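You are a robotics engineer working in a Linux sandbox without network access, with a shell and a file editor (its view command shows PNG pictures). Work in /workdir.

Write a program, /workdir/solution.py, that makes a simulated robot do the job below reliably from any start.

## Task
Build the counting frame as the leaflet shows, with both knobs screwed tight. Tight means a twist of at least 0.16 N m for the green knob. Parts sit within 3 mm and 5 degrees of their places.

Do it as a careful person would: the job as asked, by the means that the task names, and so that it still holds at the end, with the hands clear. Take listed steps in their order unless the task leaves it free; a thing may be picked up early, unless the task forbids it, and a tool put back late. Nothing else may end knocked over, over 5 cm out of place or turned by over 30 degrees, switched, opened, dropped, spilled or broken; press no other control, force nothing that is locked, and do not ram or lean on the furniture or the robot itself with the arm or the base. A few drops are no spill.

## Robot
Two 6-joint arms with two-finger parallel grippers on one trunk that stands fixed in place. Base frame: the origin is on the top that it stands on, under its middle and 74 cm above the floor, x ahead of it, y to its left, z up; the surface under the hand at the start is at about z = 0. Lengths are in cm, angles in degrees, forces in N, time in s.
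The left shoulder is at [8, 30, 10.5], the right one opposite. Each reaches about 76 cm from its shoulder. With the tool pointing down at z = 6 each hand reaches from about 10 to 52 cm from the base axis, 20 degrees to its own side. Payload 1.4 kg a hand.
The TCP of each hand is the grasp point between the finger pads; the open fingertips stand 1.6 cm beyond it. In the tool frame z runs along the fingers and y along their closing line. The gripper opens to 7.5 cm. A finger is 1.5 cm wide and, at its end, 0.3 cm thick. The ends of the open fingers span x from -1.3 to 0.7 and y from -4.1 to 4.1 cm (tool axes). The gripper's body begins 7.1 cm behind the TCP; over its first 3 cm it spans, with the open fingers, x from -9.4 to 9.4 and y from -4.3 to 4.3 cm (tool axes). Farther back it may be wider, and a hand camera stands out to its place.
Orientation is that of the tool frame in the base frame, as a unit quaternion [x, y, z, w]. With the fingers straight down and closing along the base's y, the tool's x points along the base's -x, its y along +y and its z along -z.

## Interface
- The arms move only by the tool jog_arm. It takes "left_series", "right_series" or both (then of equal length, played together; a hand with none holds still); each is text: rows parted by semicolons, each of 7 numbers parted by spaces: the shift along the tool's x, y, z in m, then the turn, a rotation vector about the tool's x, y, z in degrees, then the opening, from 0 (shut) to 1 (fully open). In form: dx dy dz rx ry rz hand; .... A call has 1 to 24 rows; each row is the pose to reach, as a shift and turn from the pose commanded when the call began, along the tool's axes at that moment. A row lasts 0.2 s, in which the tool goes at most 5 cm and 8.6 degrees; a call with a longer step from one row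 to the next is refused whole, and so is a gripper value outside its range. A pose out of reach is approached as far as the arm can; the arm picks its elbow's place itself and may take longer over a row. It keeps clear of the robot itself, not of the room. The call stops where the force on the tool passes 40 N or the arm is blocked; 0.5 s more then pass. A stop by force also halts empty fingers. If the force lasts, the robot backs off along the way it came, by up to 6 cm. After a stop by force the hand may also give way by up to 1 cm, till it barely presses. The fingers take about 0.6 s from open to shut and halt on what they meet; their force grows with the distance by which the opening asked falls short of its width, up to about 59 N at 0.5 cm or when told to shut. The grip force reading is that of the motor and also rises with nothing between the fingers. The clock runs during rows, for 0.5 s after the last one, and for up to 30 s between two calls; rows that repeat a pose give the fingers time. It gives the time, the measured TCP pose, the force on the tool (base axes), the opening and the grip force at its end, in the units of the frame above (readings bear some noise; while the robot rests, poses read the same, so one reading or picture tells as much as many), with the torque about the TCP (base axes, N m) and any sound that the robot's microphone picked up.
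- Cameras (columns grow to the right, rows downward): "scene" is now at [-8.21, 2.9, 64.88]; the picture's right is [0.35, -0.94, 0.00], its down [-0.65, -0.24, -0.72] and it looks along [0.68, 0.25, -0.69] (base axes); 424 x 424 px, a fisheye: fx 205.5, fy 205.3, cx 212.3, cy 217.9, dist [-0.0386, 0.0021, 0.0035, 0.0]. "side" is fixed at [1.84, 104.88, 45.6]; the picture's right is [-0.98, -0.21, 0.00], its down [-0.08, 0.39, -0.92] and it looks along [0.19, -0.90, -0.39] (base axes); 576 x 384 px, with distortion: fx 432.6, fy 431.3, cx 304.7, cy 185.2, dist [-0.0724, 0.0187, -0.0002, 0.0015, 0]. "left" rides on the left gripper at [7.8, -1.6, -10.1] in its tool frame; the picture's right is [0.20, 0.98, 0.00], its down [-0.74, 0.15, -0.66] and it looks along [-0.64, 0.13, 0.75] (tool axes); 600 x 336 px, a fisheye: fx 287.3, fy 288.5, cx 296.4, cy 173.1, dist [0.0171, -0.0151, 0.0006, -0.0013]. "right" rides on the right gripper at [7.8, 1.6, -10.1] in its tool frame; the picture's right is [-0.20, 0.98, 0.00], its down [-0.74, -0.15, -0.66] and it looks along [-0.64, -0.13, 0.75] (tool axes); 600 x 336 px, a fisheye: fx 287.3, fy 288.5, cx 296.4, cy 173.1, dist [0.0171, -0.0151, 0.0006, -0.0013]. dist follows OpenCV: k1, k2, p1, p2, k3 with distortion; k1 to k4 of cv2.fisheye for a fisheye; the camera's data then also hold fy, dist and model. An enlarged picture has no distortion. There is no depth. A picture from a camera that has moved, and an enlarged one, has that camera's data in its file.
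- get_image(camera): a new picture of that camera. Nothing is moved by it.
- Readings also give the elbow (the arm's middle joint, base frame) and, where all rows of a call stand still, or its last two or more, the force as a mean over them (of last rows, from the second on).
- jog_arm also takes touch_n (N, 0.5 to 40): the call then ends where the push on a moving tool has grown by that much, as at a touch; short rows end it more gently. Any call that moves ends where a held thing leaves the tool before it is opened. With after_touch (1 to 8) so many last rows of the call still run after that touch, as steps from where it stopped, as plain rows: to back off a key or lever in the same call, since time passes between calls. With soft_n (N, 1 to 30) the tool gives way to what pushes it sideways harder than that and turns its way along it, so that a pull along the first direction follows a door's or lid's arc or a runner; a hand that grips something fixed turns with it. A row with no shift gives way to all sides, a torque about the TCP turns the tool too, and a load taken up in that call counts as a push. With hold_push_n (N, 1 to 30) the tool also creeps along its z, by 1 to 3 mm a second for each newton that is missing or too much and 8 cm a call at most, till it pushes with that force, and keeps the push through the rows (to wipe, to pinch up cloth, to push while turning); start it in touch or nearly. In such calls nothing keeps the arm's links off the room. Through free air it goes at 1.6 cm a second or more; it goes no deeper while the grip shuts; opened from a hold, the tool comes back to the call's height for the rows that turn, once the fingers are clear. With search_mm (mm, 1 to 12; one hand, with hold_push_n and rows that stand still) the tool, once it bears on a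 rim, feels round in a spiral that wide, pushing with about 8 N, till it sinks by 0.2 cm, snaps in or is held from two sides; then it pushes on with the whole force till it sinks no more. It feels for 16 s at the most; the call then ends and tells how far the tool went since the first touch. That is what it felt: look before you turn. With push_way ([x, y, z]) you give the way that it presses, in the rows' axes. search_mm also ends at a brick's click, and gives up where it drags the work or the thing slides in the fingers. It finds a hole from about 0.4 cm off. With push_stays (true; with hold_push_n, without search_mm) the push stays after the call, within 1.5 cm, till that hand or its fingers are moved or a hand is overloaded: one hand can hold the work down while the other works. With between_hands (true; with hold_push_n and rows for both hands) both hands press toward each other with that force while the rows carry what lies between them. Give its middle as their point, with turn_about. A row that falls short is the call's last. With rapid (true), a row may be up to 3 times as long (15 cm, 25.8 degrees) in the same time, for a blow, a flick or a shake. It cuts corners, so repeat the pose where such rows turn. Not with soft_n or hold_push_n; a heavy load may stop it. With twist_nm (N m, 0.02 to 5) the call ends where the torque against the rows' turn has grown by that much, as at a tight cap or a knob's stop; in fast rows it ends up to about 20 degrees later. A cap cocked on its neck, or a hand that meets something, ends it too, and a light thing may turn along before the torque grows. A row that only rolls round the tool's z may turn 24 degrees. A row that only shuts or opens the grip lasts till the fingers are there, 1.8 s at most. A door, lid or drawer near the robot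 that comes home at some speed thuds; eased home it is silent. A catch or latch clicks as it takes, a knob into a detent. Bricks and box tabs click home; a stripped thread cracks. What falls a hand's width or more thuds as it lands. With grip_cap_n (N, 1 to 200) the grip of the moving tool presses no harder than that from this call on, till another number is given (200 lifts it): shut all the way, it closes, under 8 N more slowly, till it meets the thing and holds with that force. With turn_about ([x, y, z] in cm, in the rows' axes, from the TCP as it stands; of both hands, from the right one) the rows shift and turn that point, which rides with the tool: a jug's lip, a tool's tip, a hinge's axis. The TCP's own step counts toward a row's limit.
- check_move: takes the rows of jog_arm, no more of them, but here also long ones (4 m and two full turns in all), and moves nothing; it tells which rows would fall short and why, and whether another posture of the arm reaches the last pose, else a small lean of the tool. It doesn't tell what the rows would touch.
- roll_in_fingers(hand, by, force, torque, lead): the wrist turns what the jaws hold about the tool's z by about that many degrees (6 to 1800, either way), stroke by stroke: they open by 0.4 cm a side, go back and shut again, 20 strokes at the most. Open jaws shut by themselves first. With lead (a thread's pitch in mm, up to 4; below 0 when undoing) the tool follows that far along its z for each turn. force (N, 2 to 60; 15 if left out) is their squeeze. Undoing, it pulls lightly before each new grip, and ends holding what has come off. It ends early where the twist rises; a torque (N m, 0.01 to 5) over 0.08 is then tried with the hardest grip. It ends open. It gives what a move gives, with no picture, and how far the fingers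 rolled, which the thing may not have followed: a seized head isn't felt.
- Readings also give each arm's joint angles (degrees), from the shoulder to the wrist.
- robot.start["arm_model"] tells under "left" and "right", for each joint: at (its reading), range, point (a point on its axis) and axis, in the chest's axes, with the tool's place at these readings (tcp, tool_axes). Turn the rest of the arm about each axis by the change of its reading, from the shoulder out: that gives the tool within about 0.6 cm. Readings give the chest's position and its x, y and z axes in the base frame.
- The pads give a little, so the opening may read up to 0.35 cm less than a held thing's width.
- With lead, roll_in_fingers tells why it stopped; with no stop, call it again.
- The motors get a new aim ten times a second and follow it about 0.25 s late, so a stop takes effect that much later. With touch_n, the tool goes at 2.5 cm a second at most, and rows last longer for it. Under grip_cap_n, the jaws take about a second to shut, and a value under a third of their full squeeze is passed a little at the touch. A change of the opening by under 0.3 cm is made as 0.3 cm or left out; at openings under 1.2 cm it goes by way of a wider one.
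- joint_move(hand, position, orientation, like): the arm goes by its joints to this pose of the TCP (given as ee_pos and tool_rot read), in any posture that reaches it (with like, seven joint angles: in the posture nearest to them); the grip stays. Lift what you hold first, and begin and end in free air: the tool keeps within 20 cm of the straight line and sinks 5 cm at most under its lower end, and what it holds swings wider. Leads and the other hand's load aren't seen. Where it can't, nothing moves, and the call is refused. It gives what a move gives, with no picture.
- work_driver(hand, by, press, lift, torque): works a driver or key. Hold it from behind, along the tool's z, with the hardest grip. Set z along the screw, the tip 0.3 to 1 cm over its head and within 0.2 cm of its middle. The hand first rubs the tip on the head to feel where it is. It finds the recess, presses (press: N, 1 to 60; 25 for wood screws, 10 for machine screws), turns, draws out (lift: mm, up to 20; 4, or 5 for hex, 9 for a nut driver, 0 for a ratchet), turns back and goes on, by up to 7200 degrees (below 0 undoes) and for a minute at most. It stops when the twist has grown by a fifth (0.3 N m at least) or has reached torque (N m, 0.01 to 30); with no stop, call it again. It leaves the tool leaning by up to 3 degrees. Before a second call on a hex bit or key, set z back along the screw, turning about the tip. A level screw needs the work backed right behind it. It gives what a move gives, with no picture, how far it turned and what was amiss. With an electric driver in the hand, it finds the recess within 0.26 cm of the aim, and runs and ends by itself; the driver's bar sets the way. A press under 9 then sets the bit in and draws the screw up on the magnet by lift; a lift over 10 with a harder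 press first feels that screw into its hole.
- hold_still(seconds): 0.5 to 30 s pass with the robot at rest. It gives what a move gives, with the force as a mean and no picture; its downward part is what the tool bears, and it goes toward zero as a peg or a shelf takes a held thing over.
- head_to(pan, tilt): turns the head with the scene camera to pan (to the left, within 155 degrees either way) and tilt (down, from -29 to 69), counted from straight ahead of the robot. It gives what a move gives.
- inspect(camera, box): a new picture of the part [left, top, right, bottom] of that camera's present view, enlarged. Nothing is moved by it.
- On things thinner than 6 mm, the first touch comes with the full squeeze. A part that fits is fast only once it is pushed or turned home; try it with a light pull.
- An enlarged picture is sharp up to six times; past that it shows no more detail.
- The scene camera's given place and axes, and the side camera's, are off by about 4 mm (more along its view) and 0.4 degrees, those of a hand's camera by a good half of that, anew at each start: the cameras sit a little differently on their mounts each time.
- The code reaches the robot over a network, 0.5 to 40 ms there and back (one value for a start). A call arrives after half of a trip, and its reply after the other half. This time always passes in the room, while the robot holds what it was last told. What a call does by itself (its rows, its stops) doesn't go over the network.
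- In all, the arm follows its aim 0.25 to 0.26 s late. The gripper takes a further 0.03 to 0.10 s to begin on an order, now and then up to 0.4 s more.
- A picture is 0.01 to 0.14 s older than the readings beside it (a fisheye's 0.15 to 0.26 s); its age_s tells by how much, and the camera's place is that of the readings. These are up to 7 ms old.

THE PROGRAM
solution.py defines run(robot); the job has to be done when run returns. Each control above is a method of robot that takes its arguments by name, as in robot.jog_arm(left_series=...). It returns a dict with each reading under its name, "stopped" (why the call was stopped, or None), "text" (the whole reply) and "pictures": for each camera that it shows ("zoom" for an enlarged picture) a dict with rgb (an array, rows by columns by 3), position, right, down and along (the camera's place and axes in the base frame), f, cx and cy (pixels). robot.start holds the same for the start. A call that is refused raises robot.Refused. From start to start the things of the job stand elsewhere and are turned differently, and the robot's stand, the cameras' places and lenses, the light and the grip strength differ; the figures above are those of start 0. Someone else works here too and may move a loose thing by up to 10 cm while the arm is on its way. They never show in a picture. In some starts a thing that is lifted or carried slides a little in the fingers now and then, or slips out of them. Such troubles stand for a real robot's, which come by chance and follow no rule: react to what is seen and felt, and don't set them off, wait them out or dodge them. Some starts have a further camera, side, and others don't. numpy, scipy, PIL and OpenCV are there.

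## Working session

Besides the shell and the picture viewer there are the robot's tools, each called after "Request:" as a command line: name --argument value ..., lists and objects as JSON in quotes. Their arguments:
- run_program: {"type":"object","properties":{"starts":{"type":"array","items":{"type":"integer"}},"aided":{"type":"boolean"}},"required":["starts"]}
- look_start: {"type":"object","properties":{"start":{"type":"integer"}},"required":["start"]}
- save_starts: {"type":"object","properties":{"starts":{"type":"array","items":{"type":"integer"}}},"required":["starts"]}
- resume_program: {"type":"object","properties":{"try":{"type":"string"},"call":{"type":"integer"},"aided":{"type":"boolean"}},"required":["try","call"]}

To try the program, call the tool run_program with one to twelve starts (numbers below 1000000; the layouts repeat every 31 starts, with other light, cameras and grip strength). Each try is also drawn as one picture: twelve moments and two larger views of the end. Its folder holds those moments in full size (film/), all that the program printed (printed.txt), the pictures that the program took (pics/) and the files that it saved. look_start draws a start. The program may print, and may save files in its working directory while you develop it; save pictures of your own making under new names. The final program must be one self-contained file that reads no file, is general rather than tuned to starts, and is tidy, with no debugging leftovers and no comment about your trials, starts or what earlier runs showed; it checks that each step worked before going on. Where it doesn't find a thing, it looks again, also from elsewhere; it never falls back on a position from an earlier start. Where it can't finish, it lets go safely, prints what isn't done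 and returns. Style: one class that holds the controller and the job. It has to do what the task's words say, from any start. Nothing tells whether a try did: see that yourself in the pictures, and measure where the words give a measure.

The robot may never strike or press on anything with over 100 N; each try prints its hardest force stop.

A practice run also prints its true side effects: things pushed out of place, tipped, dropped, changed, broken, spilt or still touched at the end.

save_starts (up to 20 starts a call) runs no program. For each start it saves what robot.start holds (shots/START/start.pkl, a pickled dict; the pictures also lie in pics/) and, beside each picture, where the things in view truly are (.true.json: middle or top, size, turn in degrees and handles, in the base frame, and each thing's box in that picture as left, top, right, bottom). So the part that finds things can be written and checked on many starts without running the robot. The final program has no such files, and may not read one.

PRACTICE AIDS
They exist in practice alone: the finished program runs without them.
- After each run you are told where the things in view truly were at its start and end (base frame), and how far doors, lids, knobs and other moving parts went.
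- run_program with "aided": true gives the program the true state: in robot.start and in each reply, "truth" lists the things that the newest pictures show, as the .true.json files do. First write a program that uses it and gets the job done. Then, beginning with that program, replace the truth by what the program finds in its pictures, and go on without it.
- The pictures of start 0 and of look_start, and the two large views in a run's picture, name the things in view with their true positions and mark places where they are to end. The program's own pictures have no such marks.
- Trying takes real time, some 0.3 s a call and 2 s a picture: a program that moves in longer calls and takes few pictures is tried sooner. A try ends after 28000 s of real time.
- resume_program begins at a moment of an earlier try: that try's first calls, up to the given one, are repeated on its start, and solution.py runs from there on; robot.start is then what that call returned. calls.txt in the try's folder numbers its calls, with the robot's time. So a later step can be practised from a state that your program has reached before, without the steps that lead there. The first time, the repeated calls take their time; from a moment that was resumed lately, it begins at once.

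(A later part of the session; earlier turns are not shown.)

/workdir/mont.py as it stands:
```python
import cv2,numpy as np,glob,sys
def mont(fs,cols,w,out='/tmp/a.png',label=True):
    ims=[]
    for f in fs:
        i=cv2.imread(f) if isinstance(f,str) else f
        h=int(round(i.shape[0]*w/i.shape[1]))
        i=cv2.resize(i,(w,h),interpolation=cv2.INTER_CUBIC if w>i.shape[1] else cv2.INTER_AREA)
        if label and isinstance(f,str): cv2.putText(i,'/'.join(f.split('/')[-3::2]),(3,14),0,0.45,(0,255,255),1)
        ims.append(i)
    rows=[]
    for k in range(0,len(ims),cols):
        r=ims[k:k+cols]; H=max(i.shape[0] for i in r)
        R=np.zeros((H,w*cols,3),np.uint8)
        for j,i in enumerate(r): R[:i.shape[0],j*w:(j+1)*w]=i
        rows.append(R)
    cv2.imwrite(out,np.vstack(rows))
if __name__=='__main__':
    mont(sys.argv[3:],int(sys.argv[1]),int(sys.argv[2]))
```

Request:
run_program --starts '[16,18,21,22,23,25,26,27,29,30,2,20]' --aided true

```text
start 16: the program ran to its end; ended at 501 s after 259 calls; force stops 0; side effects: none; picture: runs/040_start16/film.png
truly, at the start (base frame, cm): counting frame base middle [28.1, -16.9, 9.3], turned -3.0 degrees; wooden rod middle [30.9, -39.0, 8.5], turned -89.0 degrees; wooden rod middle [31.0, -43.5, 8.5], turned -89.0 degrees; wooden rod middle [31.0, -47.9, 8.5], turned -89.0 degrees; red wooden bead middle [22.0, 6.2, 1.8], turned -81.0 degrees; red wooden bead middle [16.7, -1.1, 1.8], turned -81.0 degrees; yellow wooden bead middle [14.7, 11.5, 1.8], turned -81.0 degrees; yellow wooden bead middle [29.3, 0.9, 1.8], turned -81.0 degrees; yellow wooden bead middle [21.0, 12.5, 1.8], turned -81.0 degrees; blue wooden bead middle [15.7, 5.2, 1.8], turned -81.0 degrees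; blue wooden bead middle [23.0, -0.1, 1.8], turned -81.0 degrees; blue wooden bead middle [27.3, 13.5, 1.8], turned -81.0 degrees; blue wooden bead middle [28.3, 7.2, 1.8], turned -81.0 degrees; top rail middle [40.8, -36.7, 0.9], turned -97.0 degrees; green knob middle [51.2, -40.6, 1.2], turned 12.0 degrees; green knob middle [15.8, -25.4, 1.2], turned 102.0 degrees
truly, at the end (base frame, cm): counting frame base middle [28.1, -16.9, 9.3], turned -3.0 degrees; wooden rod middle [28.1, -16.9, 8.7], turned -46.0 degrees; wooden rod middle [23.1, -16.7, 8.7], turned -61.0 degrees; wooden rod middle [33.1, -17.1, 8.7], turned -46.0 degrees; red wooden bead middle [22.0, 6.2, 1.8], turned -81.0 degrees; red wooden bead middle [16.7, -1.1, 1.8], turned -81.0 degrees; yellow wooden bead middle [14.7, 11.5, 1.8], turned -81.0 degrees; yellow wooden bead middle [29.3, 0.9, 1.8], turned -81.0 degrees; yellow wooden bead middle [21.0, 12.5, 1.8], turned -81.0 degrees; blue wooden bead middle [15.7, 5.2, 1.8], turned -81.0 degrees; blue wooden bead middle [23.0, -0.1, 1.8], turned -81.0 degrees; blue wooden bead middle [27.3, 13.5, 1.8], turned -81.0 degrees; blue wooden bead middle [28.3, 7.2, 1.8], turned -81.0 degrees; top rail middle [40.8, -36.7, 0.9], turned -97.0 degrees; green knob middle [51.2, -40.6, 1.2], turned 12.0 degrees; green knob middle [15.8, -25.4, 1.2], turned 102.0 degrees
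Setback: the rod 1 sticks in the holder. [fit_rod('rod', -5.0, 0.7) @71]
The counting frame is built. [shift_base() @259]
real time 495 calls 259 t 499.4 [shift_base() @259]

start 18: the program ran to its end; ended at 1330 s after 578 calls; force stops 0; side effects: none; picture: runs/040_start18/film.png
truly, at the start (base frame, cm): counting frame base middle [23.1, 3.3, 9.3], turned 11.0 degrees; wooden rod middle [27.0, -9.5, 8.5], turned -67.0 degrees; wooden rod middle [28.8, -13.7, 8.5], turned -67.0 degrees; wooden rod middle [30.5, -17.8, 8.5], turned -67.0 degrees; red wooden bead middle [28.9, 45.7, 1.8], turned -98.0 degrees; red wooden bead middle [21.7, 40.2, 1.8], turned -98.0 degrees; yellow wooden bead middle [23.4, 52.9, 1.8], turned -98.0 degrees; yellow wooden bead middle [34.4, 38.5, 1.8], turned -98.0 degrees; yellow wooden bead middle [29.7, 52.1, 1.8], turned -98.0 degrees; blue wooden bead middle [22.5, 46.6, 1.8], turned -98.0 degrees; blue wooden bead middle [28.0, 39.4, 1.8], turned -98.0 degrees; blue wooden bead middle [36.1, 51.2, 1.8], turned -98.0 degrees; blue wooden bead middle [35.2, 44.9, 1.8], turned -98.0 degrees; top rail middle [42.2, 4.8, 0.9], turned 93.0 degrees; green knob middle [29.8, 26.9, 1.2], turned -77.0 degrees; green knob middle [26.1, 18.7, 1.2], turned -106.0 degrees
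truly, at the end (base frame, cm): counting frame base middle [23.1, 3.3, 9.3], turned 11.0 degrees; wooden rod middle [18.3, -5.8, 2.3], turned 147.0 degrees; wooden rod middle [18.2, 2.4, 8.7], turned -10.0 degrees; wooden rod middle [23.1, 3.4, 8.7], turned -10.0 degrees; red wooden bead middle [28.9, 45.7, 1.8], turned -98.0 degrees; red wooden bead middle [21.7, 40.2, 1.8], turned -98.0 degrees; yellow wooden bead middle [23.4, 52.9, 1.8], turned -98.0 degrees; yellow wooden bead middle [34.4, 38.5, 1.8], turned -98.0 degrees; yellow wooden bead middle [29.7, 52.1, 1.8], turned -98.0 degrees; blue wooden bead middle [22.5, 46.6, 1.8], turned -98.0 degrees; blue wooden bead middle [28.0, 39.4, 1.8], turned -98.0 degrees; blue wooden bead middle [36.1, 51.2, 1.8], turned -98.0 degrees; blue wooden bead middle [35.2, 44.9, 1.8], turned -98.0 degrees; top rail middle [42.2, 4.8, 0.9], turned 93.0 degrees; green knob middle [29.8, 26.9, 1.2], turned -77.0 degrees; green knob middle [26.1, 18.7, 1.2], turned -106.0 degrees
Setback: the rod 2 is not seen in the left hand. [fit_rod('rod', -5.0, 0.7) @32]
Setback: the rod 2 is not seen in its place. [fit_rod('rod', -5.0, 0.7) @79]
Setback: the rod 3 is not where it was. [fit_rod('rod', 0.0, 0.7) @179]
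Setback: the rod 3 is not where it was. [fit_rod('rod', 0.0, 0.7) @207]
Setback: the rod 3 is not where it was. [fit_rod('rod', 0.0, 0.7) @237]
Setback: the rod 3 is not where it was. [fit_rod('rod', 0.0, 0.7) @267]
Setback: the rod 3 is not where it was. [fit_rod('rod', 0.0, 0.7) @288]
Setback: a part is missing. [fit_rod('rod', 5.0, 0.7) @384]
Setback: the rod 3 is not where it was. [fit_rod('rod', 5.0, 0.7) @409]
Setback: the rod 3 is not where it was. [fit_rod('rod', 5.0, 0.7) @438]
Setback: the rod 3 is not where it was. [fit_rod('rod', 5.0, 0.7) @483]
Setback: the rod 3 is not where it was. [fit_rod('rod', 5.0, 0.7) @519]
Setback: the rod 3 is not where it was. [fit_rod('rod', 5.0, 0.7) @566]
Not done: a rod. [fit_rod('rod', 5.0, 0.7) @566]
real time 1071 calls 578 t 1330.0 [fit_rod('rod', 5.0, 0.7) @566]

start 21: the program ran to its end; ended at 304 s after 181 calls; force stops 0; side effects: none; picture: runs/040_start21/film.png
truly, at the start (base frame, cm): counting frame base middle [24.5, 8.9, 9.3], turned 153.0 degrees; wooden rod middle [38.5, -9.8, 8.5], turned -109.0 degrees; wooden rod middle [37.0, -14.0, 8.5], turned -109.0 degrees; wooden rod middle [35.6, -18.3, 8.5], turned -109.0 degrees; red wooden bead middle [29.4, 44.1, 1.8], turned -75.0 degrees; red wooden bead middle [24.9, 36.2, 1.8], turned -75.0 degrees; yellow wooden bead middle [21.5, 48.6, 1.8], turned -75.0 degrees; yellow wooden bead middle [37.3, 39.6, 1.8], turned -75.0 degrees; yellow wooden bead middle [27.7, 50.3, 1.8], turned -75.0 degrees; blue wooden bead middle [23.2, 42.4, 1.8], turned -75.0 degrees; blue wooden bead middle [31.1, 37.9, 1.8], turned -75.0 degrees; blue wooden bead middle [33.9, 52.0, 1.8], turned -75.0 degrees; blue wooden bead middle [35.6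, 45.8, 1.8], turned -75.0 degrees; top rail middle [41.7, 14.2, 0.9], turned 81.0 degrees; green knob middle [6.3, -10.0, 1.2], turned 65.0 degrees; green knob middle [47.4, -6.3, 1.2], turned 156.0 degrees
truly, at the end (base frame, cm): counting frame base middle [24.5, 8.9, 9.3], turned 153.0 degrees; wooden rod middle [29.0, 6.6, 8.7], turned -106.0 degrees; wooden rod middle [24.6, 8.9, 8.7], turned -106.0 degrees; wooden rod middle [20.1, 11.2, 8.7], turned -46.0 degrees; red wooden bead middle [29.4, 44.1, 1.8], turned -75.0 degrees; red wooden bead middle [24.9, 36.2, 1.8], turned -75.0 degrees; yellow wooden bead middle [21.5, 48.6, 1.8], turned -75.0 degrees; yellow wooden bead middle [37.3, 39.6, 1.8], turned -75.0 degrees; yellow wooden bead middle [27.7, 50.3, 1.8], turned -75.0 degrees; blue wooden bead middle [23.2, 42.4, 1.8], turned -75.0 degrees; blue wooden bead middle [31.1, 37.9, 1.8], turned -75.0 degrees; blue wooden bead middle [33.9, 52.0, 1.8], turned -75.0 degrees; blue wooden bead middle [35.6, 45.8, 1.8], turned -75.0 degrees; top rail middle [41.7, 14.2, 0.9], turned 81.0 degrees; green knob middle [6.3, -10.0, 1.2], turned 65.0 degrees; green knob middle [47.4, -6.3, 1.2], turned 156.0 degrees
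The counting frame is built. [shift_base() @181]
real time 407 calls 181 t 302.7 [shift_base() @181]

start 22: the program ran to its end; ended at 354 s after 207 calls; force stops 0; side effects: none; picture: runs/040_start22/film.png
truly, at the start (base frame, cm): counting frame base middle [30.2, 13.4, 9.3], turned 175.0 degrees; wooden rod middle [42.9, -10.0, 8.5], turned -101.0 degrees; wooden rod middle [42.1, -14.5, 8.5], turned -101.0 degrees; wooden rod middle [41.2, -18.9, 8.5], turned -101.0 degrees; red wooden bead middle [37.3, 33.9, 1.8], turned -94.0 degrees; red wooden bead middle [30.4, 28.0, 1.8], turned -94.0 degrees; yellow wooden bead middle [31.3, 40.7, 1.8], turned -94.0 degrees; yellow wooden bead middle [43.2, 27.1, 1.8], turned -94.0 degrees; yellow wooden bead middle [37.7, 40.3, 1.8], turned -94.0 degrees; blue wooden bead middle [30.9, 34.4, 1.8], turned -94.0 degrees; blue wooden bead middle [36.8, 27.5, 1.8], turned -94.0 degrees; blue wooden bead middle [44.1, 39.8, 1.8], turned -94.0 degrees; blue wooden bead middle [43.6, 33.5, 1.8], turned -94.0 degrees; top rail middle [15.1, -7.2, 0.9], turned -103.0 degrees; green knob middle [33.7, -18.5, 1.2], turned 112.0 degrees; green knob middle [32.8, 4.1, 1.2], turned -57.0 degrees
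truly, at the end (base frame, cm): counting frame base middle [30.2, 13.4, 9.3], turned 175.0 degrees; wooden rod middle [35.2, 13.0, 8.7], turned -74.0 degrees; wooden rod middle [25.3, 13.8, 8.7], turned -61.0 degrees; wooden rod middle [30.2, 13.4, 8.7], turned -91.0 degrees; red wooden bead middle [37.3, 33.9, 1.8], turned -94.0 degrees; red wooden bead middle [30.4, 28.0, 1.8], turned -94.0 degrees; yellow wooden bead middle [31.3, 40.7, 1.8], turned -94.0 degrees; yellow wooden bead middle [43.2, 27.1, 1.8], turned -94.0 degrees; yellow wooden bead middle [37.7, 40.3, 1.8], turned -94.0 degrees; blue wooden bead middle [30.9, 34.4, 1.8], turned -94.0 degrees; blue wooden bead middle [36.8, 27.5, 1.8], turned -94.0 degrees; blue wooden bead middle [44.1, 39.8, 1.8], turned -94.0 degrees; blue wooden bead middle [43.6, 33.5, 1.8], turned -94.0 degrees; top rail middle [15.1, -7.2, 0.9], turned -103.0 degrees; green knob middle [33.7, -18.5, 1.2], turned 112.0 degrees; green knob middle [32.8, 4.1, 1.2], turned -57.0 degrees
NOTE tries 2 [fit_rod('rod', -5.0, 0.7) @34]
The counting frame is built. [shift_base() @207]
real time 474 calls 207 t 353.0 [shift_base() @207]

start 23: the program ran to its end; ended at 314 s after 179 calls; force stops 0; side effects: none; picture: runs/040_start23/film.png
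truly, at the start (base frame, cm): counting frame base middle [20.8, 8.1, 9.3], turned 169.0 degrees; wooden rod middle [28.5, -11.3, 8.5], turned -79.0 degrees; wooden rod middle [29.3, -15.7, 8.5], turned -79.0 degrees; wooden rod middle [30.2, -20.1, 8.5], turned -79.0 degrees; red wooden bead middle [28.5, 29.5, 1.8], turned -87.0 degrees; red wooden bead middle [22.5, 22.7, 1.8], turned -87.0 degrees; yellow wooden bead middle [21.8, 35.5, 1.8], turned -87.0 degrees; yellow wooden bead middle [35.2, 23.4, 1.8], turned -87.0 degrees; yellow wooden bead middle [28.2, 35.9, 1.8], turned -87.0 degrees; blue wooden bead middle [22.1, 29.1, 1.8], turned -87.0 degrees; blue wooden bead middle [28.8, 23.1, 1.8], turned -87.0 degrees; blue wooden bead middle [34.6, 36.2, 1.8], turned -87.0 degrees; blue wooden bead middle [34.9, 29.8, 1.8], turned -87.0 degrees; top rail middle [39.7, -6.9, 0.9], turned -93.0 degrees; green knob middle [12.2, -6.5, 1.2], turned -58.0 degrees; green knob middle [32.4, -38.5, 1.2], turned -139.0 degrees
truly, at the end (base frame, cm): counting frame base middle [20.8, 8.1, 9.3], turned 169.0 degrees; wooden rod middle [25.7, 7.2, 8.7], turned -60.0 degrees; wooden rod middle [20.8, 8.1, 8.7], turned -16.0 degrees; wooden rod middle [15.9, 9.1, 8.7], turned -28.0 degrees; red wooden bead middle [28.5, 29.5, 1.8], turned -87.0 degrees; red wooden bead middle [22.5, 22.7, 1.8], turned -87.0 degrees; yellow wooden bead middle [21.8, 35.5, 1.8], turned -87.0 degrees; yellow wooden bead middle [35.2, 23.4, 1.8], turned -87.0 degrees; yellow wooden bead middle [28.2, 35.9, 1.8], turned -87.0 degrees; blue wooden bead middle [22.1, 29.1, 1.8], turned -87.0 degrees; blue wooden bead middle [28.8, 23.1, 1.8], turned -87.0 degrees; blue wooden bead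 middle [34.6, 36.2, 1.8], turned -87.0 degrees; blue wooden bead middle [34.9, 29.8, 1.8], turned -87.0 degrees; top rail middle [39.7, -6.9, 0.9], turned -93.0 degrees; green knob middle [12.2, -6.5, 1.2], turned -58.0 degrees; green knob middle [32.4, -38.5, 1.2], turned -139.0 degrees
The counting frame is built. [shift_base() @179]
real time 417 calls 179 t 311.8 [shift_base() @179]

start 25: the program ran to its end; ended at 287 s after 180 calls; force stops 0; side effects: none; picture: runs/040_start25/film.png
truly, at the start (base frame, cm): counting frame base middle [24.2, -2.5, 9.3], turned 106.0 degrees; wooden rod middle [43.2, -15.7, 8.5], turned -134.0 degrees; wooden rod middle [40.8, -19.6, 8.5], turned -115.0 degrees; wooden rod middle [38.4, -23.3, 8.5], turned -135.0 degrees; red wooden bead middle [33.3, 34.6, 1.8], turned -75.0 degrees; red wooden bead middle [28.7, 26.8, 1.8], turned -75.0 degrees; yellow wooden bead middle [25.5, 39.1, 1.8], turned -75.0 degrees; yellow wooden bead middle [41.1, 30.0, 1.8], turned -75.0 degrees; yellow wooden bead middle [31.7, 40.8, 1.8], turned -75.0 degrees; blue wooden bead middle [27.1, 33.0, 1.8], turned -75.0 degrees; blue wooden bead middle [34.9, 28.4, 1.8], turned -75.0 degrees; blue wooden bead middle [37.9, 42.4, 1.8], turned -75.0 degrees; blue wooden bead middle [39.5, 36.2, 1.8], turned -75.0 degrees; top rail middle [34.7, 15.7, 0.9], turned 171.0 degrees; green knob middle [41.5, -8.0, 1.2], turned -69.0 degrees; green knob middle [37.6, 7.0, 1.2], turned -132.0 degrees
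truly, at the end (base frame, cm): counting frame base middle [24.2, -2.5, 9.3], turned 106.0 degrees; wooden rod middle [24.1, -2.5, 8.7], turned -88.0 degrees; wooden rod middle [22.7, 2.3, 8.7], turned -38.0 degrees; wooden rod middle [25.6, -7.3, 8.7], turned -89.0 degrees; red wooden bead middle [33.3, 34.6, 1.8], turned -75.0 degrees; red wooden bead middle [28.7, 26.8, 1.8], turned -75.0 degrees; yellow wooden bead middle [25.5, 39.1, 1.8], turned -75.0 degrees; yellow wooden bead middle [41.1, 30.0, 1.8], turned -75.0 degrees; yellow wooden bead middle [31.7, 40.8, 1.8], turned -75.0 degrees; blue wooden bead middle [27.1, 33.0, 1.8], turned -75.0 degrees; blue wooden bead middle [34.9, 28.4, 1.8], turned -75.0 degrees; blue wooden bead middle [37.9, 42.4, 1.8], turned -75.0 degrees; blue wooden bead middle [39.5, 36.2, 1.8], turned -75.0 degrees; top rail middle [34.7, 15.7, 0.9], turned 171.0 degrees; green knob middle [41.5, -8.0, 1.2], turned -69.0 degrees; green knob middle [37.6, 7.0, 1.2], turned -132.0 degrees
The counting frame is built. [shift_base() @180]
real time 412 calls 180 t 285.7 [shift_base() @180]

start 26: the program ran to its end; ended at 356 s after 213 calls; force stops 0; side effects: none; picture: runs/040_start26/film.png
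truly, at the start (base frame, cm): counting frame base middle [23.8, 10.8, 9.3], turned 133.0 degrees; wooden rod middle [37.8, -6.8, 8.5], turned -104.0 degrees; wooden rod middle [36.7, -11.2, 8.5], turned -104.0 degrees; wooden rod middle [35.6, -15.6, 8.5], turned -104.0 degrees; red wooden bead middle [26.3, 44.3, 1.8], turned -84.0 degrees; red wooden bead middle [20.7, 37.2, 1.8], turned -84.0 degrees; yellow wooden bead middle [19.3, 49.9, 1.8], turned -84.0 degrees; yellow wooden bead middle [33.4, 38.6, 1.8], turned -84.0 degrees; yellow wooden bead middle [25.6, 50.6, 1.8], turned -84.0 degrees; blue wooden bead middle [20.0, 43.6, 1.8], turned -84.0 degrees; blue wooden bead middle [27.0, 37.9, 1.8], turned -84.0 degrees; blue wooden bead middle [32.0, 51.3, 1.8], turned -84.0 degrees; blue wooden bead middle [32.7, 45.0, 1.8], turned -84.0 degrees; top rail middle [42.5, 14.9, 0.9], turned 112.0 degrees; green knob middle [36.1, -23.7, 1.2], turned -41.0 degrees; green knob middle [9.6, -15.7, 1.2], turned -108.0 degrees
truly, at the end (base frame, cm): counting frame base middle [23.8, 10.8, 9.3], turned 133.0 degrees; wooden rod middle [20.4, 14.5, 8.7], turned -106.0 degrees; wooden rod middle [23.8, 10.8, 8.7], turned -90.0 degrees; wooden rod middle [27.2, 7.2, 8.7], turned -91.0 degrees; red wooden bead middle [26.3, 44.3, 1.8], turned -84.0 degrees; red wooden bead middle [20.7, 37.2, 1.8], turned -84.0 degrees; yellow wooden bead middle [19.3, 49.9, 1.8], turned -84.0 degrees; yellow wooden bead middle [33.4, 38.6, 1.8], turned -84.0 degrees; yellow wooden bead middle [25.6, 50.6, 1.8], turned -84.0 degrees; blue wooden bead middle [20.0, 43.6, 1.8], turned -84.0 degrees; blue wooden bead middle [27.0, 37.9, 1.8], turned -84.0 degrees; blue wooden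 bead middle [32.0, 51.3, 1.8], turned -84.0 degrees; blue wooden bead middle [32.7, 45.0, 1.8], turned -84.0 degrees; top rail middle [42.5, 14.9, 0.9], turned 112.0 degrees; green knob middle [36.1, -23.7, 1.2], turned -41.0 degrees; green knob middle [9.6, -15.7, 1.2], turned -108.0 degrees
NOTE tries 2 [fit_rod('rod', 0.0, 0.7) @81]
The counting frame is built. [shift_base() @213]
real time 469 calls 213 t 354.0 [shift_base() @213]

start 27: the program ran to its end; ended at 511 s after 243 calls; force stops 0; side effects: none; picture: runs/040_start27/film.png
truly, at the start (base frame, cm): counting frame base middle [17.6, -9.4, 9.3], turned 9.0 degrees; wooden rod middle [37.7, -42.0, 8.5], turned -102.0 degrees; wooden rod middle [36.8, -46.4, 8.5], turned -102.0 degrees; wooden rod middle [35.8, -50.8, 8.5], turned -102.0 degrees; red wooden bead middle [27.7, 15.2, 1.8], turned -92.0 degrees; red wooden bead middle [21.0, 9.1, 1.8], turned -92.0 degrees; yellow wooden bead middle [21.6, 21.9, 1.8], turned -92.0 degrees; yellow wooden bead middle [33.8, 8.6, 1.8], turned -92.0 degrees; yellow wooden bead middle [28.0, 21.6, 1.8], turned -92.0 degrees; blue wooden bead middle [21.3, 15.5, 1.8], turned -92.0 degrees; blue wooden bead middle [27.4, 8.8, 1.8], turned -92.0 degrees; blue wooden bead middle [34.4, 21.4, 1.8], turned -92.0 degrees; blue wooden bead middle [34.1, 15.0, 1.8], turned -92.0 degrees; top rail middle [38.5, -19.5, 0.9], turned 102.0 degrees; green knob middle [15.5, -41.9, 1.2], turned -68.0 degrees; green knob middle [12.0, -49.3, 1.2], turned 89.0 degrees
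truly, at the end (base frame, cm): counting frame base middle [17.6, -9.4, 9.3], turned 9.0 degrees; wooden rod middle [17.5, -9.4, 8.7], turned -32.0 degrees; wooden rod middle [22.5, -8.6, 8.7], turned -48.0 degrees; wooden rod middle [12.6, -10.2, 8.7], turned 16.0 degrees; red wooden bead middle [27.7, 15.2, 1.8], turned -92.0 degrees; red wooden bead middle [21.0, 9.1, 1.8], turned -92.0 degrees; yellow wooden bead middle [21.6, 21.9, 1.8], turned -92.0 degrees; yellow wooden bead middle [33.8, 8.6, 1.8], turned -92.0 degrees; yellow wooden bead middle [28.0, 21.6, 1.8], turned -92.0 degrees; blue wooden bead middle [21.3, 15.5, 1.8], turned -92.0 degrees; blue wooden bead middle [27.4, 8.8, 1.8], turned -92.0 degrees; blue wooden bead middle [34.4, 21.4, 1.8], turned -92.0 degrees; blue wooden bead middle [34.1, 15.0, 1.8], turned -92.0 degrees; top rail middle [38.5, -19.5, 0.9], turned 102.0 degrees; green knob middle [15.5, -41.9, 1.2], turned -68.0 degrees; green knob middle [12.0, -49.3, 1.2], turned 89.0 degrees
The counting frame is built. [shift_base() @243]
real time 490 calls 243 t 510.7 [shift_base() @243]

start 29: the program ran to its end; ended at 282 s after 180 calls; force stops 0; side effects: none; picture: runs/040_start29/film.png
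truly, at the start (base frame, cm): counting frame base middle [19.5, 8.8, 9.3], turned -112.0 degrees; wooden rod middle [44.3, -7.9, 8.5], turned -112.0 degrees; wooden rod middle [42.6, -12.1, 8.5], turned -112.0 degrees; wooden rod middle [40.9, -16.3, 8.5], turned -112.0 degrees; red wooden bead middle [32.8, 45.8, 1.8], turned -71.0 degrees; red wooden bead middle [28.7, 37.7, 1.8], turned -71.0 degrees; yellow wooden bead middle [24.7, 49.8, 1.8], turned -71.0 degrees; yellow wooden bead middle [40.9, 41.8, 1.8], turned -71.0 degrees; yellow wooden bead middle [30.7, 51.9, 1.8], turned -71.0 degrees; blue wooden bead middle [26.7, 43.8, 1.8], turned -71.0 degrees; blue wooden bead middle [34.8, 39.7, 1.8], turned -71.0 degrees; blue wooden bead middle [36.8, 53.9, 1.8], turned -71.0 degrees; blue wooden bead middle [38.8, 47.8, 1.8], turned -71.0 degrees; top rail middle [40.2, 19.9, 0.9], turned 48.0 degrees; green knob middle [50.1, -24.6, 1.2], turned 96.0 degrees; green knob middle [18.0, -19.2, 1.2], turned -30.0 degrees
truly, at the end (base frame, cm): counting frame base middle [19.5, 8.8, 9.3], turned -112.0 degrees; wooden rod middle [19.5, 8.8, 8.7], turned -89.0 degrees; wooden rod middle [17.7, 4.2, 8.7], turned -74.0 degrees; wooden rod middle [21.4, 13.4, 8.7], turned -75.0 degrees; red wooden bead middle [32.8, 45.8, 1.8], turned -71.0 degrees; red wooden bead middle [28.7, 37.7, 1.8], turned -71.0 degrees; yellow wooden bead middle [24.7, 49.8, 1.8], turned -71.0 degrees; yellow wooden bead middle [40.9, 41.8, 1.8], turned -71.0 degrees; yellow wooden bead middle [30.7, 51.9, 1.8], turned -71.0 degrees; blue wooden bead middle [26.7, 43.8, 1.8], turned -71.0 degrees; blue wooden bead middle [34.8, 39.7, 1.8], turned -71.0 degrees; blue wooden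 bead middle [36.8, 53.9, 1.8], turned -71.0 degrees; blue wooden bead middle [38.8, 47.8, 1.8], turned -71.0 degrees; top rail middle [40.2, 19.9, 0.9], turned 48.0 degrees; green knob middle [50.1, -24.6, 1.2], turned 96.0 degrees; green knob middle [18.0, -19.2, 1.2], turned -30.0 degrees
The counting frame is built. [shift_base() @180]
real time 407 calls 180 t 279.9 [shift_base() @180]

start 30: the program ran to its end; ended at 317 s after 202 calls; force stops 0; side effects: none; picture: runs/040_start30/film.png
truly, at the start (base frame, cm): counting frame base middle [29.2, -3.1, 9.3], turned 81.0 degrees; wooden rod middle [43.1, -15.6, 8.5], turned -72.0 degrees; wooden rod middle [44.1, -20.0, 8.5], turned -71.0 degrees; wooden rod middle [45.3, -23.8, 8.5], turned -82.0 degrees; red wooden bead middle [34.3, 30.5, 1.8], turned -112.0 degrees; red wooden bead middle [26.0, 26.9, 1.8], turned -112.0 degrees; yellow wooden bead middle [30.7, 38.8, 1.8], turned -112.0 degrees; yellow wooden bead middle [37.8, 22.1, 1.8], turned -112.0 degrees; yellow wooden bead middle [36.7, 36.4, 1.8], turned -112.0 degrees; blue wooden bead middle [28.4, 32.9, 1.8], turned -112.0 degrees; blue wooden bead middle [31.9, 24.5, 1.8], turned -112.0 degrees; blue wooden bead middle [42.6, 34.0, 1.8], turned -112.0 degrees; blue wooden bead middle [40.2, 28.1, 1.8], turned -112.0 degrees; top rail middle [10.9, -0.4, 0.9], turned 91.0 degrees; green knob middle [21.9, -21.1, 1.2], turned 16.0 degrees; green knob middle [43.6, -4.7, 1.2], turned 57.0 degrees
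truly, at the end (base frame, cm): counting frame base middle [29.2, -3.1, 9.3], turned 81.0 degrees; wooden rod middle [30.0, 1.9, 8.7], turned -21.0 degrees; wooden rod middle [28.4, -8.0, 8.7], turned -34.0 degrees; wooden rod middle [29.2, -3.1, 8.7], turned -31.0 degrees; red wooden bead middle [34.3, 30.5, 1.8], turned -112.0 degrees; red wooden bead middle [26.0, 26.9, 1.8], turned -112.0 degrees; yellow wooden bead middle [30.7, 38.8, 1.8], turned -112.0 degrees; yellow wooden bead middle [37.8, 22.1, 1.8], turned -112.0 degrees; yellow wooden bead middle [36.7, 36.4, 1.8], turned -112.0 degrees; blue wooden bead middle [28.4, 32.9, 1.8], turned -112.0 degrees; blue wooden bead middle [31.9, 24.5, 1.8], turned -112.0 degrees; blue wooden bead middle [42.6, 34.0, 1.8], turned -112.0 degrees; blue wooden bead middle [40.2, 28.1, 1.8], turned -112.0 degrees; top rail middle [10.9, -0.4, 0.9], turned 91.0 degrees; green knob middle [21.9, -21.1, 1.2], turned 16.0 degrees; green knob middle [43.6, -4.7, 1.2], turned 57.0 degrees
The counting frame is built. [shift_base() @202]
real time 427 calls 202 t 315.4 [shift_base() @202]

start 2: the program ran to its end; ended at 302 s after 198 calls; force stops 0; side effects: none; picture: runs/040_start2/film.png
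truly, at the start (base frame, cm): counting frame base middle [29.1, 1.7, 9.3], turned -72.0 degrees; wooden rod middle [47.6, -17.1, 8.5], turned -105.0 degrees; wooden rod middle [46.5, -21.5, 8.5], turned -105.0 degrees; wooden rod middle [45.1, -25.4, 8.5], turned -104.0 degrees; red wooden bead middle [26.9, 36.7, 1.8], turned -86.0 degrees; red wooden bead middle [21.0, 29.8, 1.8], turned -86.0 degrees; yellow wooden bead middle [20.1, 42.6, 1.8], turned -86.0 degrees; yellow wooden bead middle [33.8, 30.7, 1.8], turned -86.0 degrees; yellow wooden bead middle [26.5, 43.0, 1.8], turned -86.0 degrees; blue wooden bead middle [20.6, 36.2, 1.8], turned -86.0 degrees; blue wooden bead middle [27.4, 30.3, 1.8], turned -86.0 degrees; blue wooden bead middle [32.9, 43.5, 1.8], turned -86.0 degrees; blue wooden bead middle [33.3, 37.1, 1.8], turned -86.0 degrees; top rail middle [42.1, 4.3, 0.9], turned -98.0 degrees; green knob middle [35.6, -14.5, 1.2], turned 60.0 degrees; green knob middle [30.6, -34.1, 1.2], turned 83.0 degrees
truly, at the end (base frame, cm): counting frame base middle [29.1, 1.7, 9.3], turned -72.0 degrees; wooden rod middle [30.6, -3.1, 8.7], turned -102.0 degrees; wooden rod middle [27.5, 6.4, 8.7], turned -12.0 degrees; wooden rod middle [29.1, 1.7, 8.7], turned -56.0 degrees; red wooden bead middle [26.9, 36.7, 1.8], turned -86.0 degrees; red wooden bead middle [21.0, 29.8, 1.8], turned -86.0 degrees; yellow wooden bead middle [20.1, 42.6, 1.8], turned -86.0 degrees; yellow wooden bead middle [33.8, 30.7, 1.8], turned -86.0 degrees; yellow wooden bead middle [26.5, 43.0, 1.8], turned -86.0 degrees; blue wooden bead middle [20.6, 36.2, 1.8], turned -86.0 degrees; blue wooden bead middle [27.4, 30.3, 1.8], turned -86.0 degrees; blue wooden bead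 middle [32.9, 43.5, 1.8], turned -86.0 degrees; blue wooden bead middle [33.3, 37.1, 1.8], turned -86.0 degrees; top rail middle [42.1, 4.3, 0.9], turned -98.0 degrees; green knob middle [35.6, -14.5, 1.2], turned 60.0 degrees; green knob middle [30.6, -34.1, 1.2], turned 83.0 degrees
NOTE tries 2 [fit_rod('rod', -5.0, 0.7) @35]
NOTE tries 2 [fit_rod('rod', 5.0, 0.7) @133]
The counting frame is built. [shift_base() @198]
real time 426 calls 198 t 300.3 [shift_base() @198]

start 20: the program ran to its end; ended at 289 s after 187 calls; force stops 0; side effects: none; picture: runs/040_start20/film.png
truly, at the start (base frame, cm): counting frame base middle [24.1, -9.0, 9.3], turned -92.0 degrees; wooden rod middle [41.0, -31.3, 8.5], turned -95.0 degrees; wooden rod middle [40.6, -35.8, 8.5], turned -95.0 degrees; wooden rod middle [40.2, -40.2, 8.5], turned -95.0 degrees; red wooden bead middle [27.5, 26.9, 1.8], turned -125.0 degrees; red wooden bead middle [18.6, 25.4, 1.8], turned -125.0 degrees; yellow wooden bead middle [26.0, 35.9, 1.8], turned -125.0 degrees; yellow wooden bead middle [29.0, 18.0, 1.8], turned -125.0 degrees; yellow wooden bead middle [31.2, 32.1, 1.8], turned -125.0 degrees; blue wooden bead middle [22.3, 30.6, 1.8], turned -125.0 degrees; blue wooden bead middle [23.8, 21.7, 1.8], turned -125.0 degrees; blue wooden bead middle [36.4, 28.4, 1.8], turned -125.0 degrees; blue wooden bead middle [32.7, 23.2, 1.8], turned -125.0 degrees; top rail middle [37.9, -11.0, 0.9], turned 62.0 degrees; green knob middle [31.3, -28.6, 1.2], turned -42.0 degrees; green knob middle [22.0, -27.8, 1.2], turned 110.0 degrees
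truly, at the end (base frame, cm): counting frame base middle [24.1, -9.0, 9.3], turned -92.0 degrees; wooden rod middle [24.1, -9.0, 8.7], turned -40.0 degrees; wooden rod middle [24.3, -4.0, 8.7], turned -25.0 degrees; wooden rod middle [23.9, -14.0, 8.7], turned -7.0 degrees; red wooden bead middle [27.5, 26.9, 1.8], turned -125.0 degrees; red wooden bead middle [18.6, 25.4, 1.8], turned -125.0 degrees; yellow wooden bead middle [26.0, 35.9, 1.8], turned -125.0 degrees; yellow wooden bead middle [29.0, 18.0, 1.8], turned -125.0 degrees; yellow wooden bead middle [31.2, 32.1, 1.8], turned -125.0 degrees; blue wooden bead middle [22.3, 30.6, 1.8], turned -125.0 degrees; blue wooden bead middle [23.8, 21.7, 1.8], turned -125.0 degrees; blue wooden bead middle [36.4, 28.4, 1.8], turned -125.0 degrees; blue wooden bead middle [32.7, 23.2, 1.8], turned -125.0 degrees; top rail middle [37.9, -11.0, 0.9], turned 62.0 degrees; green knob middle [31.3, -28.6, 1.2], turned -42.0 degrees; green knob middle [22.0, -27.8, 1.2], turned 110.0 degrees
The counting frame is built. [shift_base() @187]
real time 408 calls 187 t 287.2 [shift_base() @187]
```

```bash
cd /workdir; grep -v "^     [rybk][ean]" runs/040_start18/log.txt | sed -n 12,125p | cut -c1-250
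```

```text
  [22] see scene f715 base:0.77/341 [-0.01  0.01  0.  ] rod 1:0.03/26
  [22] shows scene rod 1 [ 0.03 26.  ]
  [22] see scene f593 
  [22] see scene f526 
  [22] see scene f593 
  [22] see scene f593 
  [22] see scene f514 
  [22] see scene f514 
  [22] see scene f514 
  [22] see scene f514 
  [22] see scene f514 
  [22] see scene f514 
  [22] see scene f514 
  [22] see scene f514 
  [22] see scene f514 
  [22] see scene f593 
  [22] see scene f593 
  [22] see scene f206 base:0.47/132 [-0.14 -0.24  0.  ]
  [22] see scene f387 
  [22] see scene f457 base:0.75/232 [ 0.04  0.07 -0.  ]
  [22] see scene f383 
  [22] see scene f526 
  [22] see scene f593 base:0.81/256 [ 0.02  0.02 -0.  ]
  [22] see scene f514 
  [24] travel left  [ 65. -14.  84.  74.  85.  63.] 3.7
  [25] see left f287 base:0.71/200 [-0.01  0.01  0.  ]
  [27] travel left  [-140.   15.   61.   79.   89.    4.] 3.0
  [29] travel right  [ 25.  -0.  59.  71.  61. 103.] 2.5
  [30] see right f287 base:0.75/201 [ 0.12 -0.01  0.  ]
  [32] travel right  [-140.   15.   64.   81.   89.   -1.] 3.1
SURVEY wanting []
     rod 1: true [30.5, -17.8, 8.5] yaw -67.0 tilt 0 | est-true [ 0.26 -0.23 -0.02] lean 0.1
     rod 2: true [27.0, -9.5, 8.5] yaw -67.0 tilt 0 | est-true [ 0.27 -0.2  -0.01] lean 0.8
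     rod 3: true [28.8, -13.7, 8.5] yaw -67.0 tilt 0 | est-true [ 0.16 -0.14 -0.02] lean 0.1
     blue 1: true [28.0, 39.4, 1.8] yaw -98.0 tilt 0 | est-true [0.27 0.04 0.  ] lean 0.0
     blue 2: true [35.2, 44.9, 1.8] yaw -98.0 tilt 0 | est-true [0.31 0.01 0.  ] lean 0.0
     blue 3: true [22.5, 46.6, 1.8] yaw -98.0 tilt 0 | est-true [0.3 0.1 0. ] lean 0.0
     blue 4: true [36.1, 51.2, 1.8] yaw -98.0 tilt 0 | est-true [0.32 0.11 0.  ] lean 0.0
== shift_base() real 67: call 32 t=76.9
  done base: true [23.1, 3.3, 9.3] yaw 11.0 tilt 0 | est-true [ 0.14 -0.08 -0.  ] lean 0.0
== fit_rod('rod', -5.0, 0.7) real 74: call 32 t=76.9
APPROACH left rod 2 [26.93 -9.21 13.74] tilt 21
  [35] travel left [-0.25 -0.2   0.06] rot [-0.2 -0.1 -0. ] [64. 27. 55. 74. 91.  7.] 4.3
  [36] confirm left ('rod 2',) 0.54/59 | 0.55/59 [-0.22  0.31 -0.01] 
  [40] confirm scene ('rod 2',) 0.85/48 + 0.51/60 | 0.86/48 + 0.48/60 | 0.86/48 + 0.48/60 [-0.3   0.37 -0.01] 
  [41] glide [ 0.04 -0.06  0.08] rot [-0.4  0.1 -0. ] F [3.8, -9.4, 4.5]
  [42] confirm left ('rod 2',) 0.50/70 | 0.49/70 [ 0.02  0.01 -0.  ] 
  [43] confirm scene ('rod 2',) 0.83/41 + 0.49/70 | 0.83/42 + 0.49/70 | 0.83/42 + 0.49/70 [ 0.03  0.02 -0.  ] 
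  [44] glide [ 0.13 -0.08  0.09] rot [-0.4 -0.2  0.1] F [-0.5, -0.6, 3.4]
  [44] at rod 2: true [27.0, -9.5, 8.5] yaw -67.0 tilt 0 | est-true [ 0.13  0.15 -0.02] lean 0.2
  [45] see left f287 base:0.83/54 [0. 0. 0.] rod 2:0.47/80 [ 0.    0.01 -0.  ]
  [47] glide [ 0.07 -0.    0.01] rot [ 0.2 -0.2 -0.1] F [1.2, 1.4, 5.1]
  [48] glide [-0.23  0.11 -0.04] rot [ 0.5  0.2 -0.2] F [-4.0, 9.0, -5.6]
  [50] confirm left ('rod 2',) 0.32/59 | 0.47/65 [ 0.19 -0.3  -0.45] MOVED rod 2
  [51] confirm scene ('rod 2',) 0.88/52 + 0.26/66 | 0.89/52 + 0.32/53 | 0.89/52 + 0.51/67 [ 0.07 -0.17 -0.09] MOVED rod 2
  [51] taken: width 0.88 grip [ 4.33 -0.31 12.81] rod 2: true [26.6, -9.6, 11.6] yaw -67.0 tilt 1 | est-true [0.21 0.17 0.01] lean 0.7
  [52] travel left [-0.13 -0.11  0.01] rot [-0.2  0.2 -0.2] [66. -5. 95. 67. 84. -8.] 1.7
  [53] confirm left ('rod 2', 'base') 0.41/68 0.72/282 | 0.43/70 0.72/281 | 0.41/68 0.72/282 [-0.06 -0.1  -0.02] [ 0.07 -0.01 -0.  ] 
  [57] confirm scene ('rod 2', 'base') 0.12/34 0.77/310 + 0.42/68 0.72/282 | 0.12/29 0.80/295 + 0.44/68 0.72/282 | 0.50/58 0.76/241 + 0.47/54 0.72/284 | 0.12/34 0.77/309 + 0.42/68 0.72/282 | 0.12/34 0.77/309 + 0.42/68 0.72/282 [ 0.99 -3.24 -1.19] [ 0
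  [60] settle x2 0.37 -> 0.05
  [63] confirm left ['rod 2'] 0.42/53 + 0.03/126 + 0.02/37 [-0.11 -0.17 -0.02] 
  [63] confirm left ['rod 2'] 0.42/53 + 0.03/126 + 0.02/37 | 0.41/57 + 0.24/138 + 0.03/45 | 0.41/58 + 0.30/153 + 0.15/56 [-0.36  0.64  0.16] MOVED rod 2
Setback: the rod 2 is not seen in the left hand.
  [64] glide [0.06 0.07 0.06] rot [ 0.2  0.2 -0.1] F [-2.6, 5.5, -5.7]
  [66] travel left  [-64.  -0.  63.  80.  89.   3.] 4.3
  [74] see scene f721 base:0.76/351 [0.01 0.01 0.  ]
  [74] see scene f206 base:0.45/133 [-0.01 -0.04 -0.  ]
  [74] see scene f424 
  [74] see scene f484 base:0.76/254 [0.   0.01 0.  ]
  [74] see scene f434 
  [74] see scene f488 
  [74] see scene f559 base:0.80/248 [-0.01  0.01 -0.  ]
  [74] see scene f481 
SURVEY wanting []
     rod 1: true [30.5, -17.8, 8.5] yaw -66.0 tilt 0 | est-true [ 0.25  0.09 -0.03] lean 0.1
     rod 2: true [21.4, 59.5, 25.4] yaw 57.0 tilt 14 | est-true [ 0.49  1.36 -0.93] lean 21.4
     rod 3: true [28.7, -13.7, 8.5] yaw -66.0 tilt 0 | est-true [ 0.25  0.14 -0.02] lean 0.1
     blue 1: true [28.0, 39.4, 1.8] yaw -98.0 tilt 0 | est-true [0.32 0.3  0.  ] lean 0.0
     blue 2: true [35.2, 44.9, 1.8] yaw -98.0 tilt 0 | est-true [0.35 0.27 0.  ] lean 0.0
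     blue 3: true [22.5, 46.6, 1.8] yaw -98.0 tilt 0 | est-true [0.32 0.35 0.  ] lean 0.0
     blue 4: true [36.1, 51.2, 1.8] yaw -98.0 tilt 0 | est-true [0.34 0.35 0.  ] lean 0.0
  [75] confirm left ('rod 2',) 0.23/55 | 0.45/59 [-0.15 -0.95 -0.71] MOVED rod 2
  [79] confirm scene ('rod 2',) 0.06/32 + 0.23/54 | 0.06/33 + 0.41/58 | 0.06/18 + 0.38/43 [-0.3  -0.92 -0.67] MOVED rod 2
== fit_rod('rod', -5.0, 0.7) real 165: call 79 t=144.9
  [81] travel left [ 0.03 -0.22  0.13] rot [-0.5 -0.2 -0.2] [66. -3. 88. 75. 85. -9.] 4.6
  [82] confirm left ('rod 2', 'base') 0.40/58 0.69/274 | 0.43/61 0.71/268 | 0.39/58 0.69/274 [ 0.14 -0.11 -0.  ] [ 0.05 -0.04  0.  ] 
  [86] confirm scene ('rod 2', 'base') 0.03/47 0.79/318 + 0.40/58 0.69/274 | 0.17/48 0.78/311 + 0.44/61 0.70/268 | 0.49/79 0.74/252 + 0.16/45 0.68/275 | 0.02/44 0.78/317 + 0.39/58 0.69/274 | 0.03/43 0.78/317 + 0.39/58 0.69/274 [-0.23  0.95 -0.05] [ 0
  [91] settle x4 0.16 -> 0.04
  [94] confirm left ['rod 2'] 0.38/61 + 0.40/168 + 0.08/35 [-0.07 -0.13  0.04] 
  [94] confirm left ['rod 2'] 0.38/61 + 0.40/168 + 0.08/35 | 0.39/63 + 0.40/168 + 0.09/34 | 0.43/54 + 0.51/185 + 0.10/33 [-0.07 -0.13  0.03] 
  [96] settle x2 0.23 -> 0.06
  [99] confirm left ['rod 2'] 0.44/61 + 0.40/168 + 0.12/34 [0.01 0.03 0.05] 
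  [99] confirm left ['rod 2'] 0.44/61 + 0.40/168 + 0.12/34 | 0.42/63 + 0.38/168 + 0.15/35 | 0.46/54 + 0.49/179 + 0.15/34 [0.01 0.03 0.05] 
  [101] settle x2 0.15 -> 0.06
  [104] confirm left ['rod 2'] 0.42/62 + 0.40/167 + 0.10/33 [-0.02 -0.04  0.02] 
  [104] confirm left ['rod 2'] 0.42/62 + 0.40/167 + 0.10/33 | 0.41/63 + 0.37/168 + 0.10/35 | 0.44/61 + 0.52/168 + 0.07/34 [-0.02 -0.04  0.02] 
  [108] settle x4 0.11 -> 0.08
  [111] confirm left ['rod 2'] 0.44/61 + 0.41/168 + 0.09/34 [-0.01 -0.03  0.01] 
  [111] confirm left ['rod 2'] 0.44/61 + 0.41/168 + 0.09/34 | 0.44/63 + 0.41/168 + 0.10/35 | 0.45/59 + 0.41/168 + 0.09/34 [-0.01 -0.03  0.01] 
  [111] poised rod 2: true [17.8, 3.4, 13.5] yaw -86.0 tilt 2 | est-true [ 0.63 -0.87 -1.68] lean 2.0 | base  est-true [ 0.28  0.2  -0.  ] lean 0.0
  [112] nod short 0.02 F [-2.2, 2.1, -0.9] rod 2: true [17.8, 3.2, 11.7] yaw -86.0 tilt 2 | est-true [ 0.7  -0.74 -1.81] lean 2.0
  [113] glide [ 0.05 -0.02  0.53] rot [-0.7 -0.4  0.1] F [1.1, -4.4, 5.1]
  [116] confirm left ['rod 2'] 0.44/54 + 0.41/137 + 0.07/23 [ 0.03  0.02 -0.03] 
  [116] confirm left ['rod 2'] 0.44/54 + 0.41/137 + 0.07/23 | 0.45/54 + 0.37/147 + 0.08/29 | 0.40/61 + 0.56/154 + 0.10/30 [ 0.03  0.02 -0.03] 
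  [118] glide [0.03 0.07 0.08] rot [-0.   0.1  0.2] F [-2.0, -1.0, -3.9]
  [119] see left f287 base:0.71/282 [-0.01 -0.01  0.  ] rod 1:0.01/12 rod 2:0.02/54 [-0.01 -0.02  0.  ] rod 3:0.18/12
  [119] shows left rod 2 [ 0.02 54.  ]
  [120] see scene f710 base:0.69/211 [-0.02  0.04  0.  ] rod 2:0.06/22 [-0.02  0.05  0.  ]
  [120] shows scene rod 2 [ 0.06 22.  ]
Setback: the rod 2 is not seen in its place.
  [121] glide [0.   0.05 0.12] rot [0.  0.1 0.1] F [-1.1, -0.8, -3.2]
  [123] travel left  [-140.   15.   63.   78.   89.    4.] 4.2
  [131] see scene f710 base:0.75/334 [-0.03 -0.01  0.  ] rod 2:0.04/23 [-0.03 -0.01  0.  ]
  [131] see scene f710 base:0.75/334 [ 0.01 -0.    0.  ] rod 1:0.03/23
```

```bash
cd /workdir/runs/040_start18; python3 ../../mont.py 3 600 ov_0045_left.jpg ov_0051_left1.jpg ov_0051_scene.jpg ov_0053_left.jpg ov_0057_scene.jpg ov_0079_scene.jpg ov_0111_left1.jpg ov_0111_scene2.jpg ov_0120_scene.jpg
```

```text
(no output)
```

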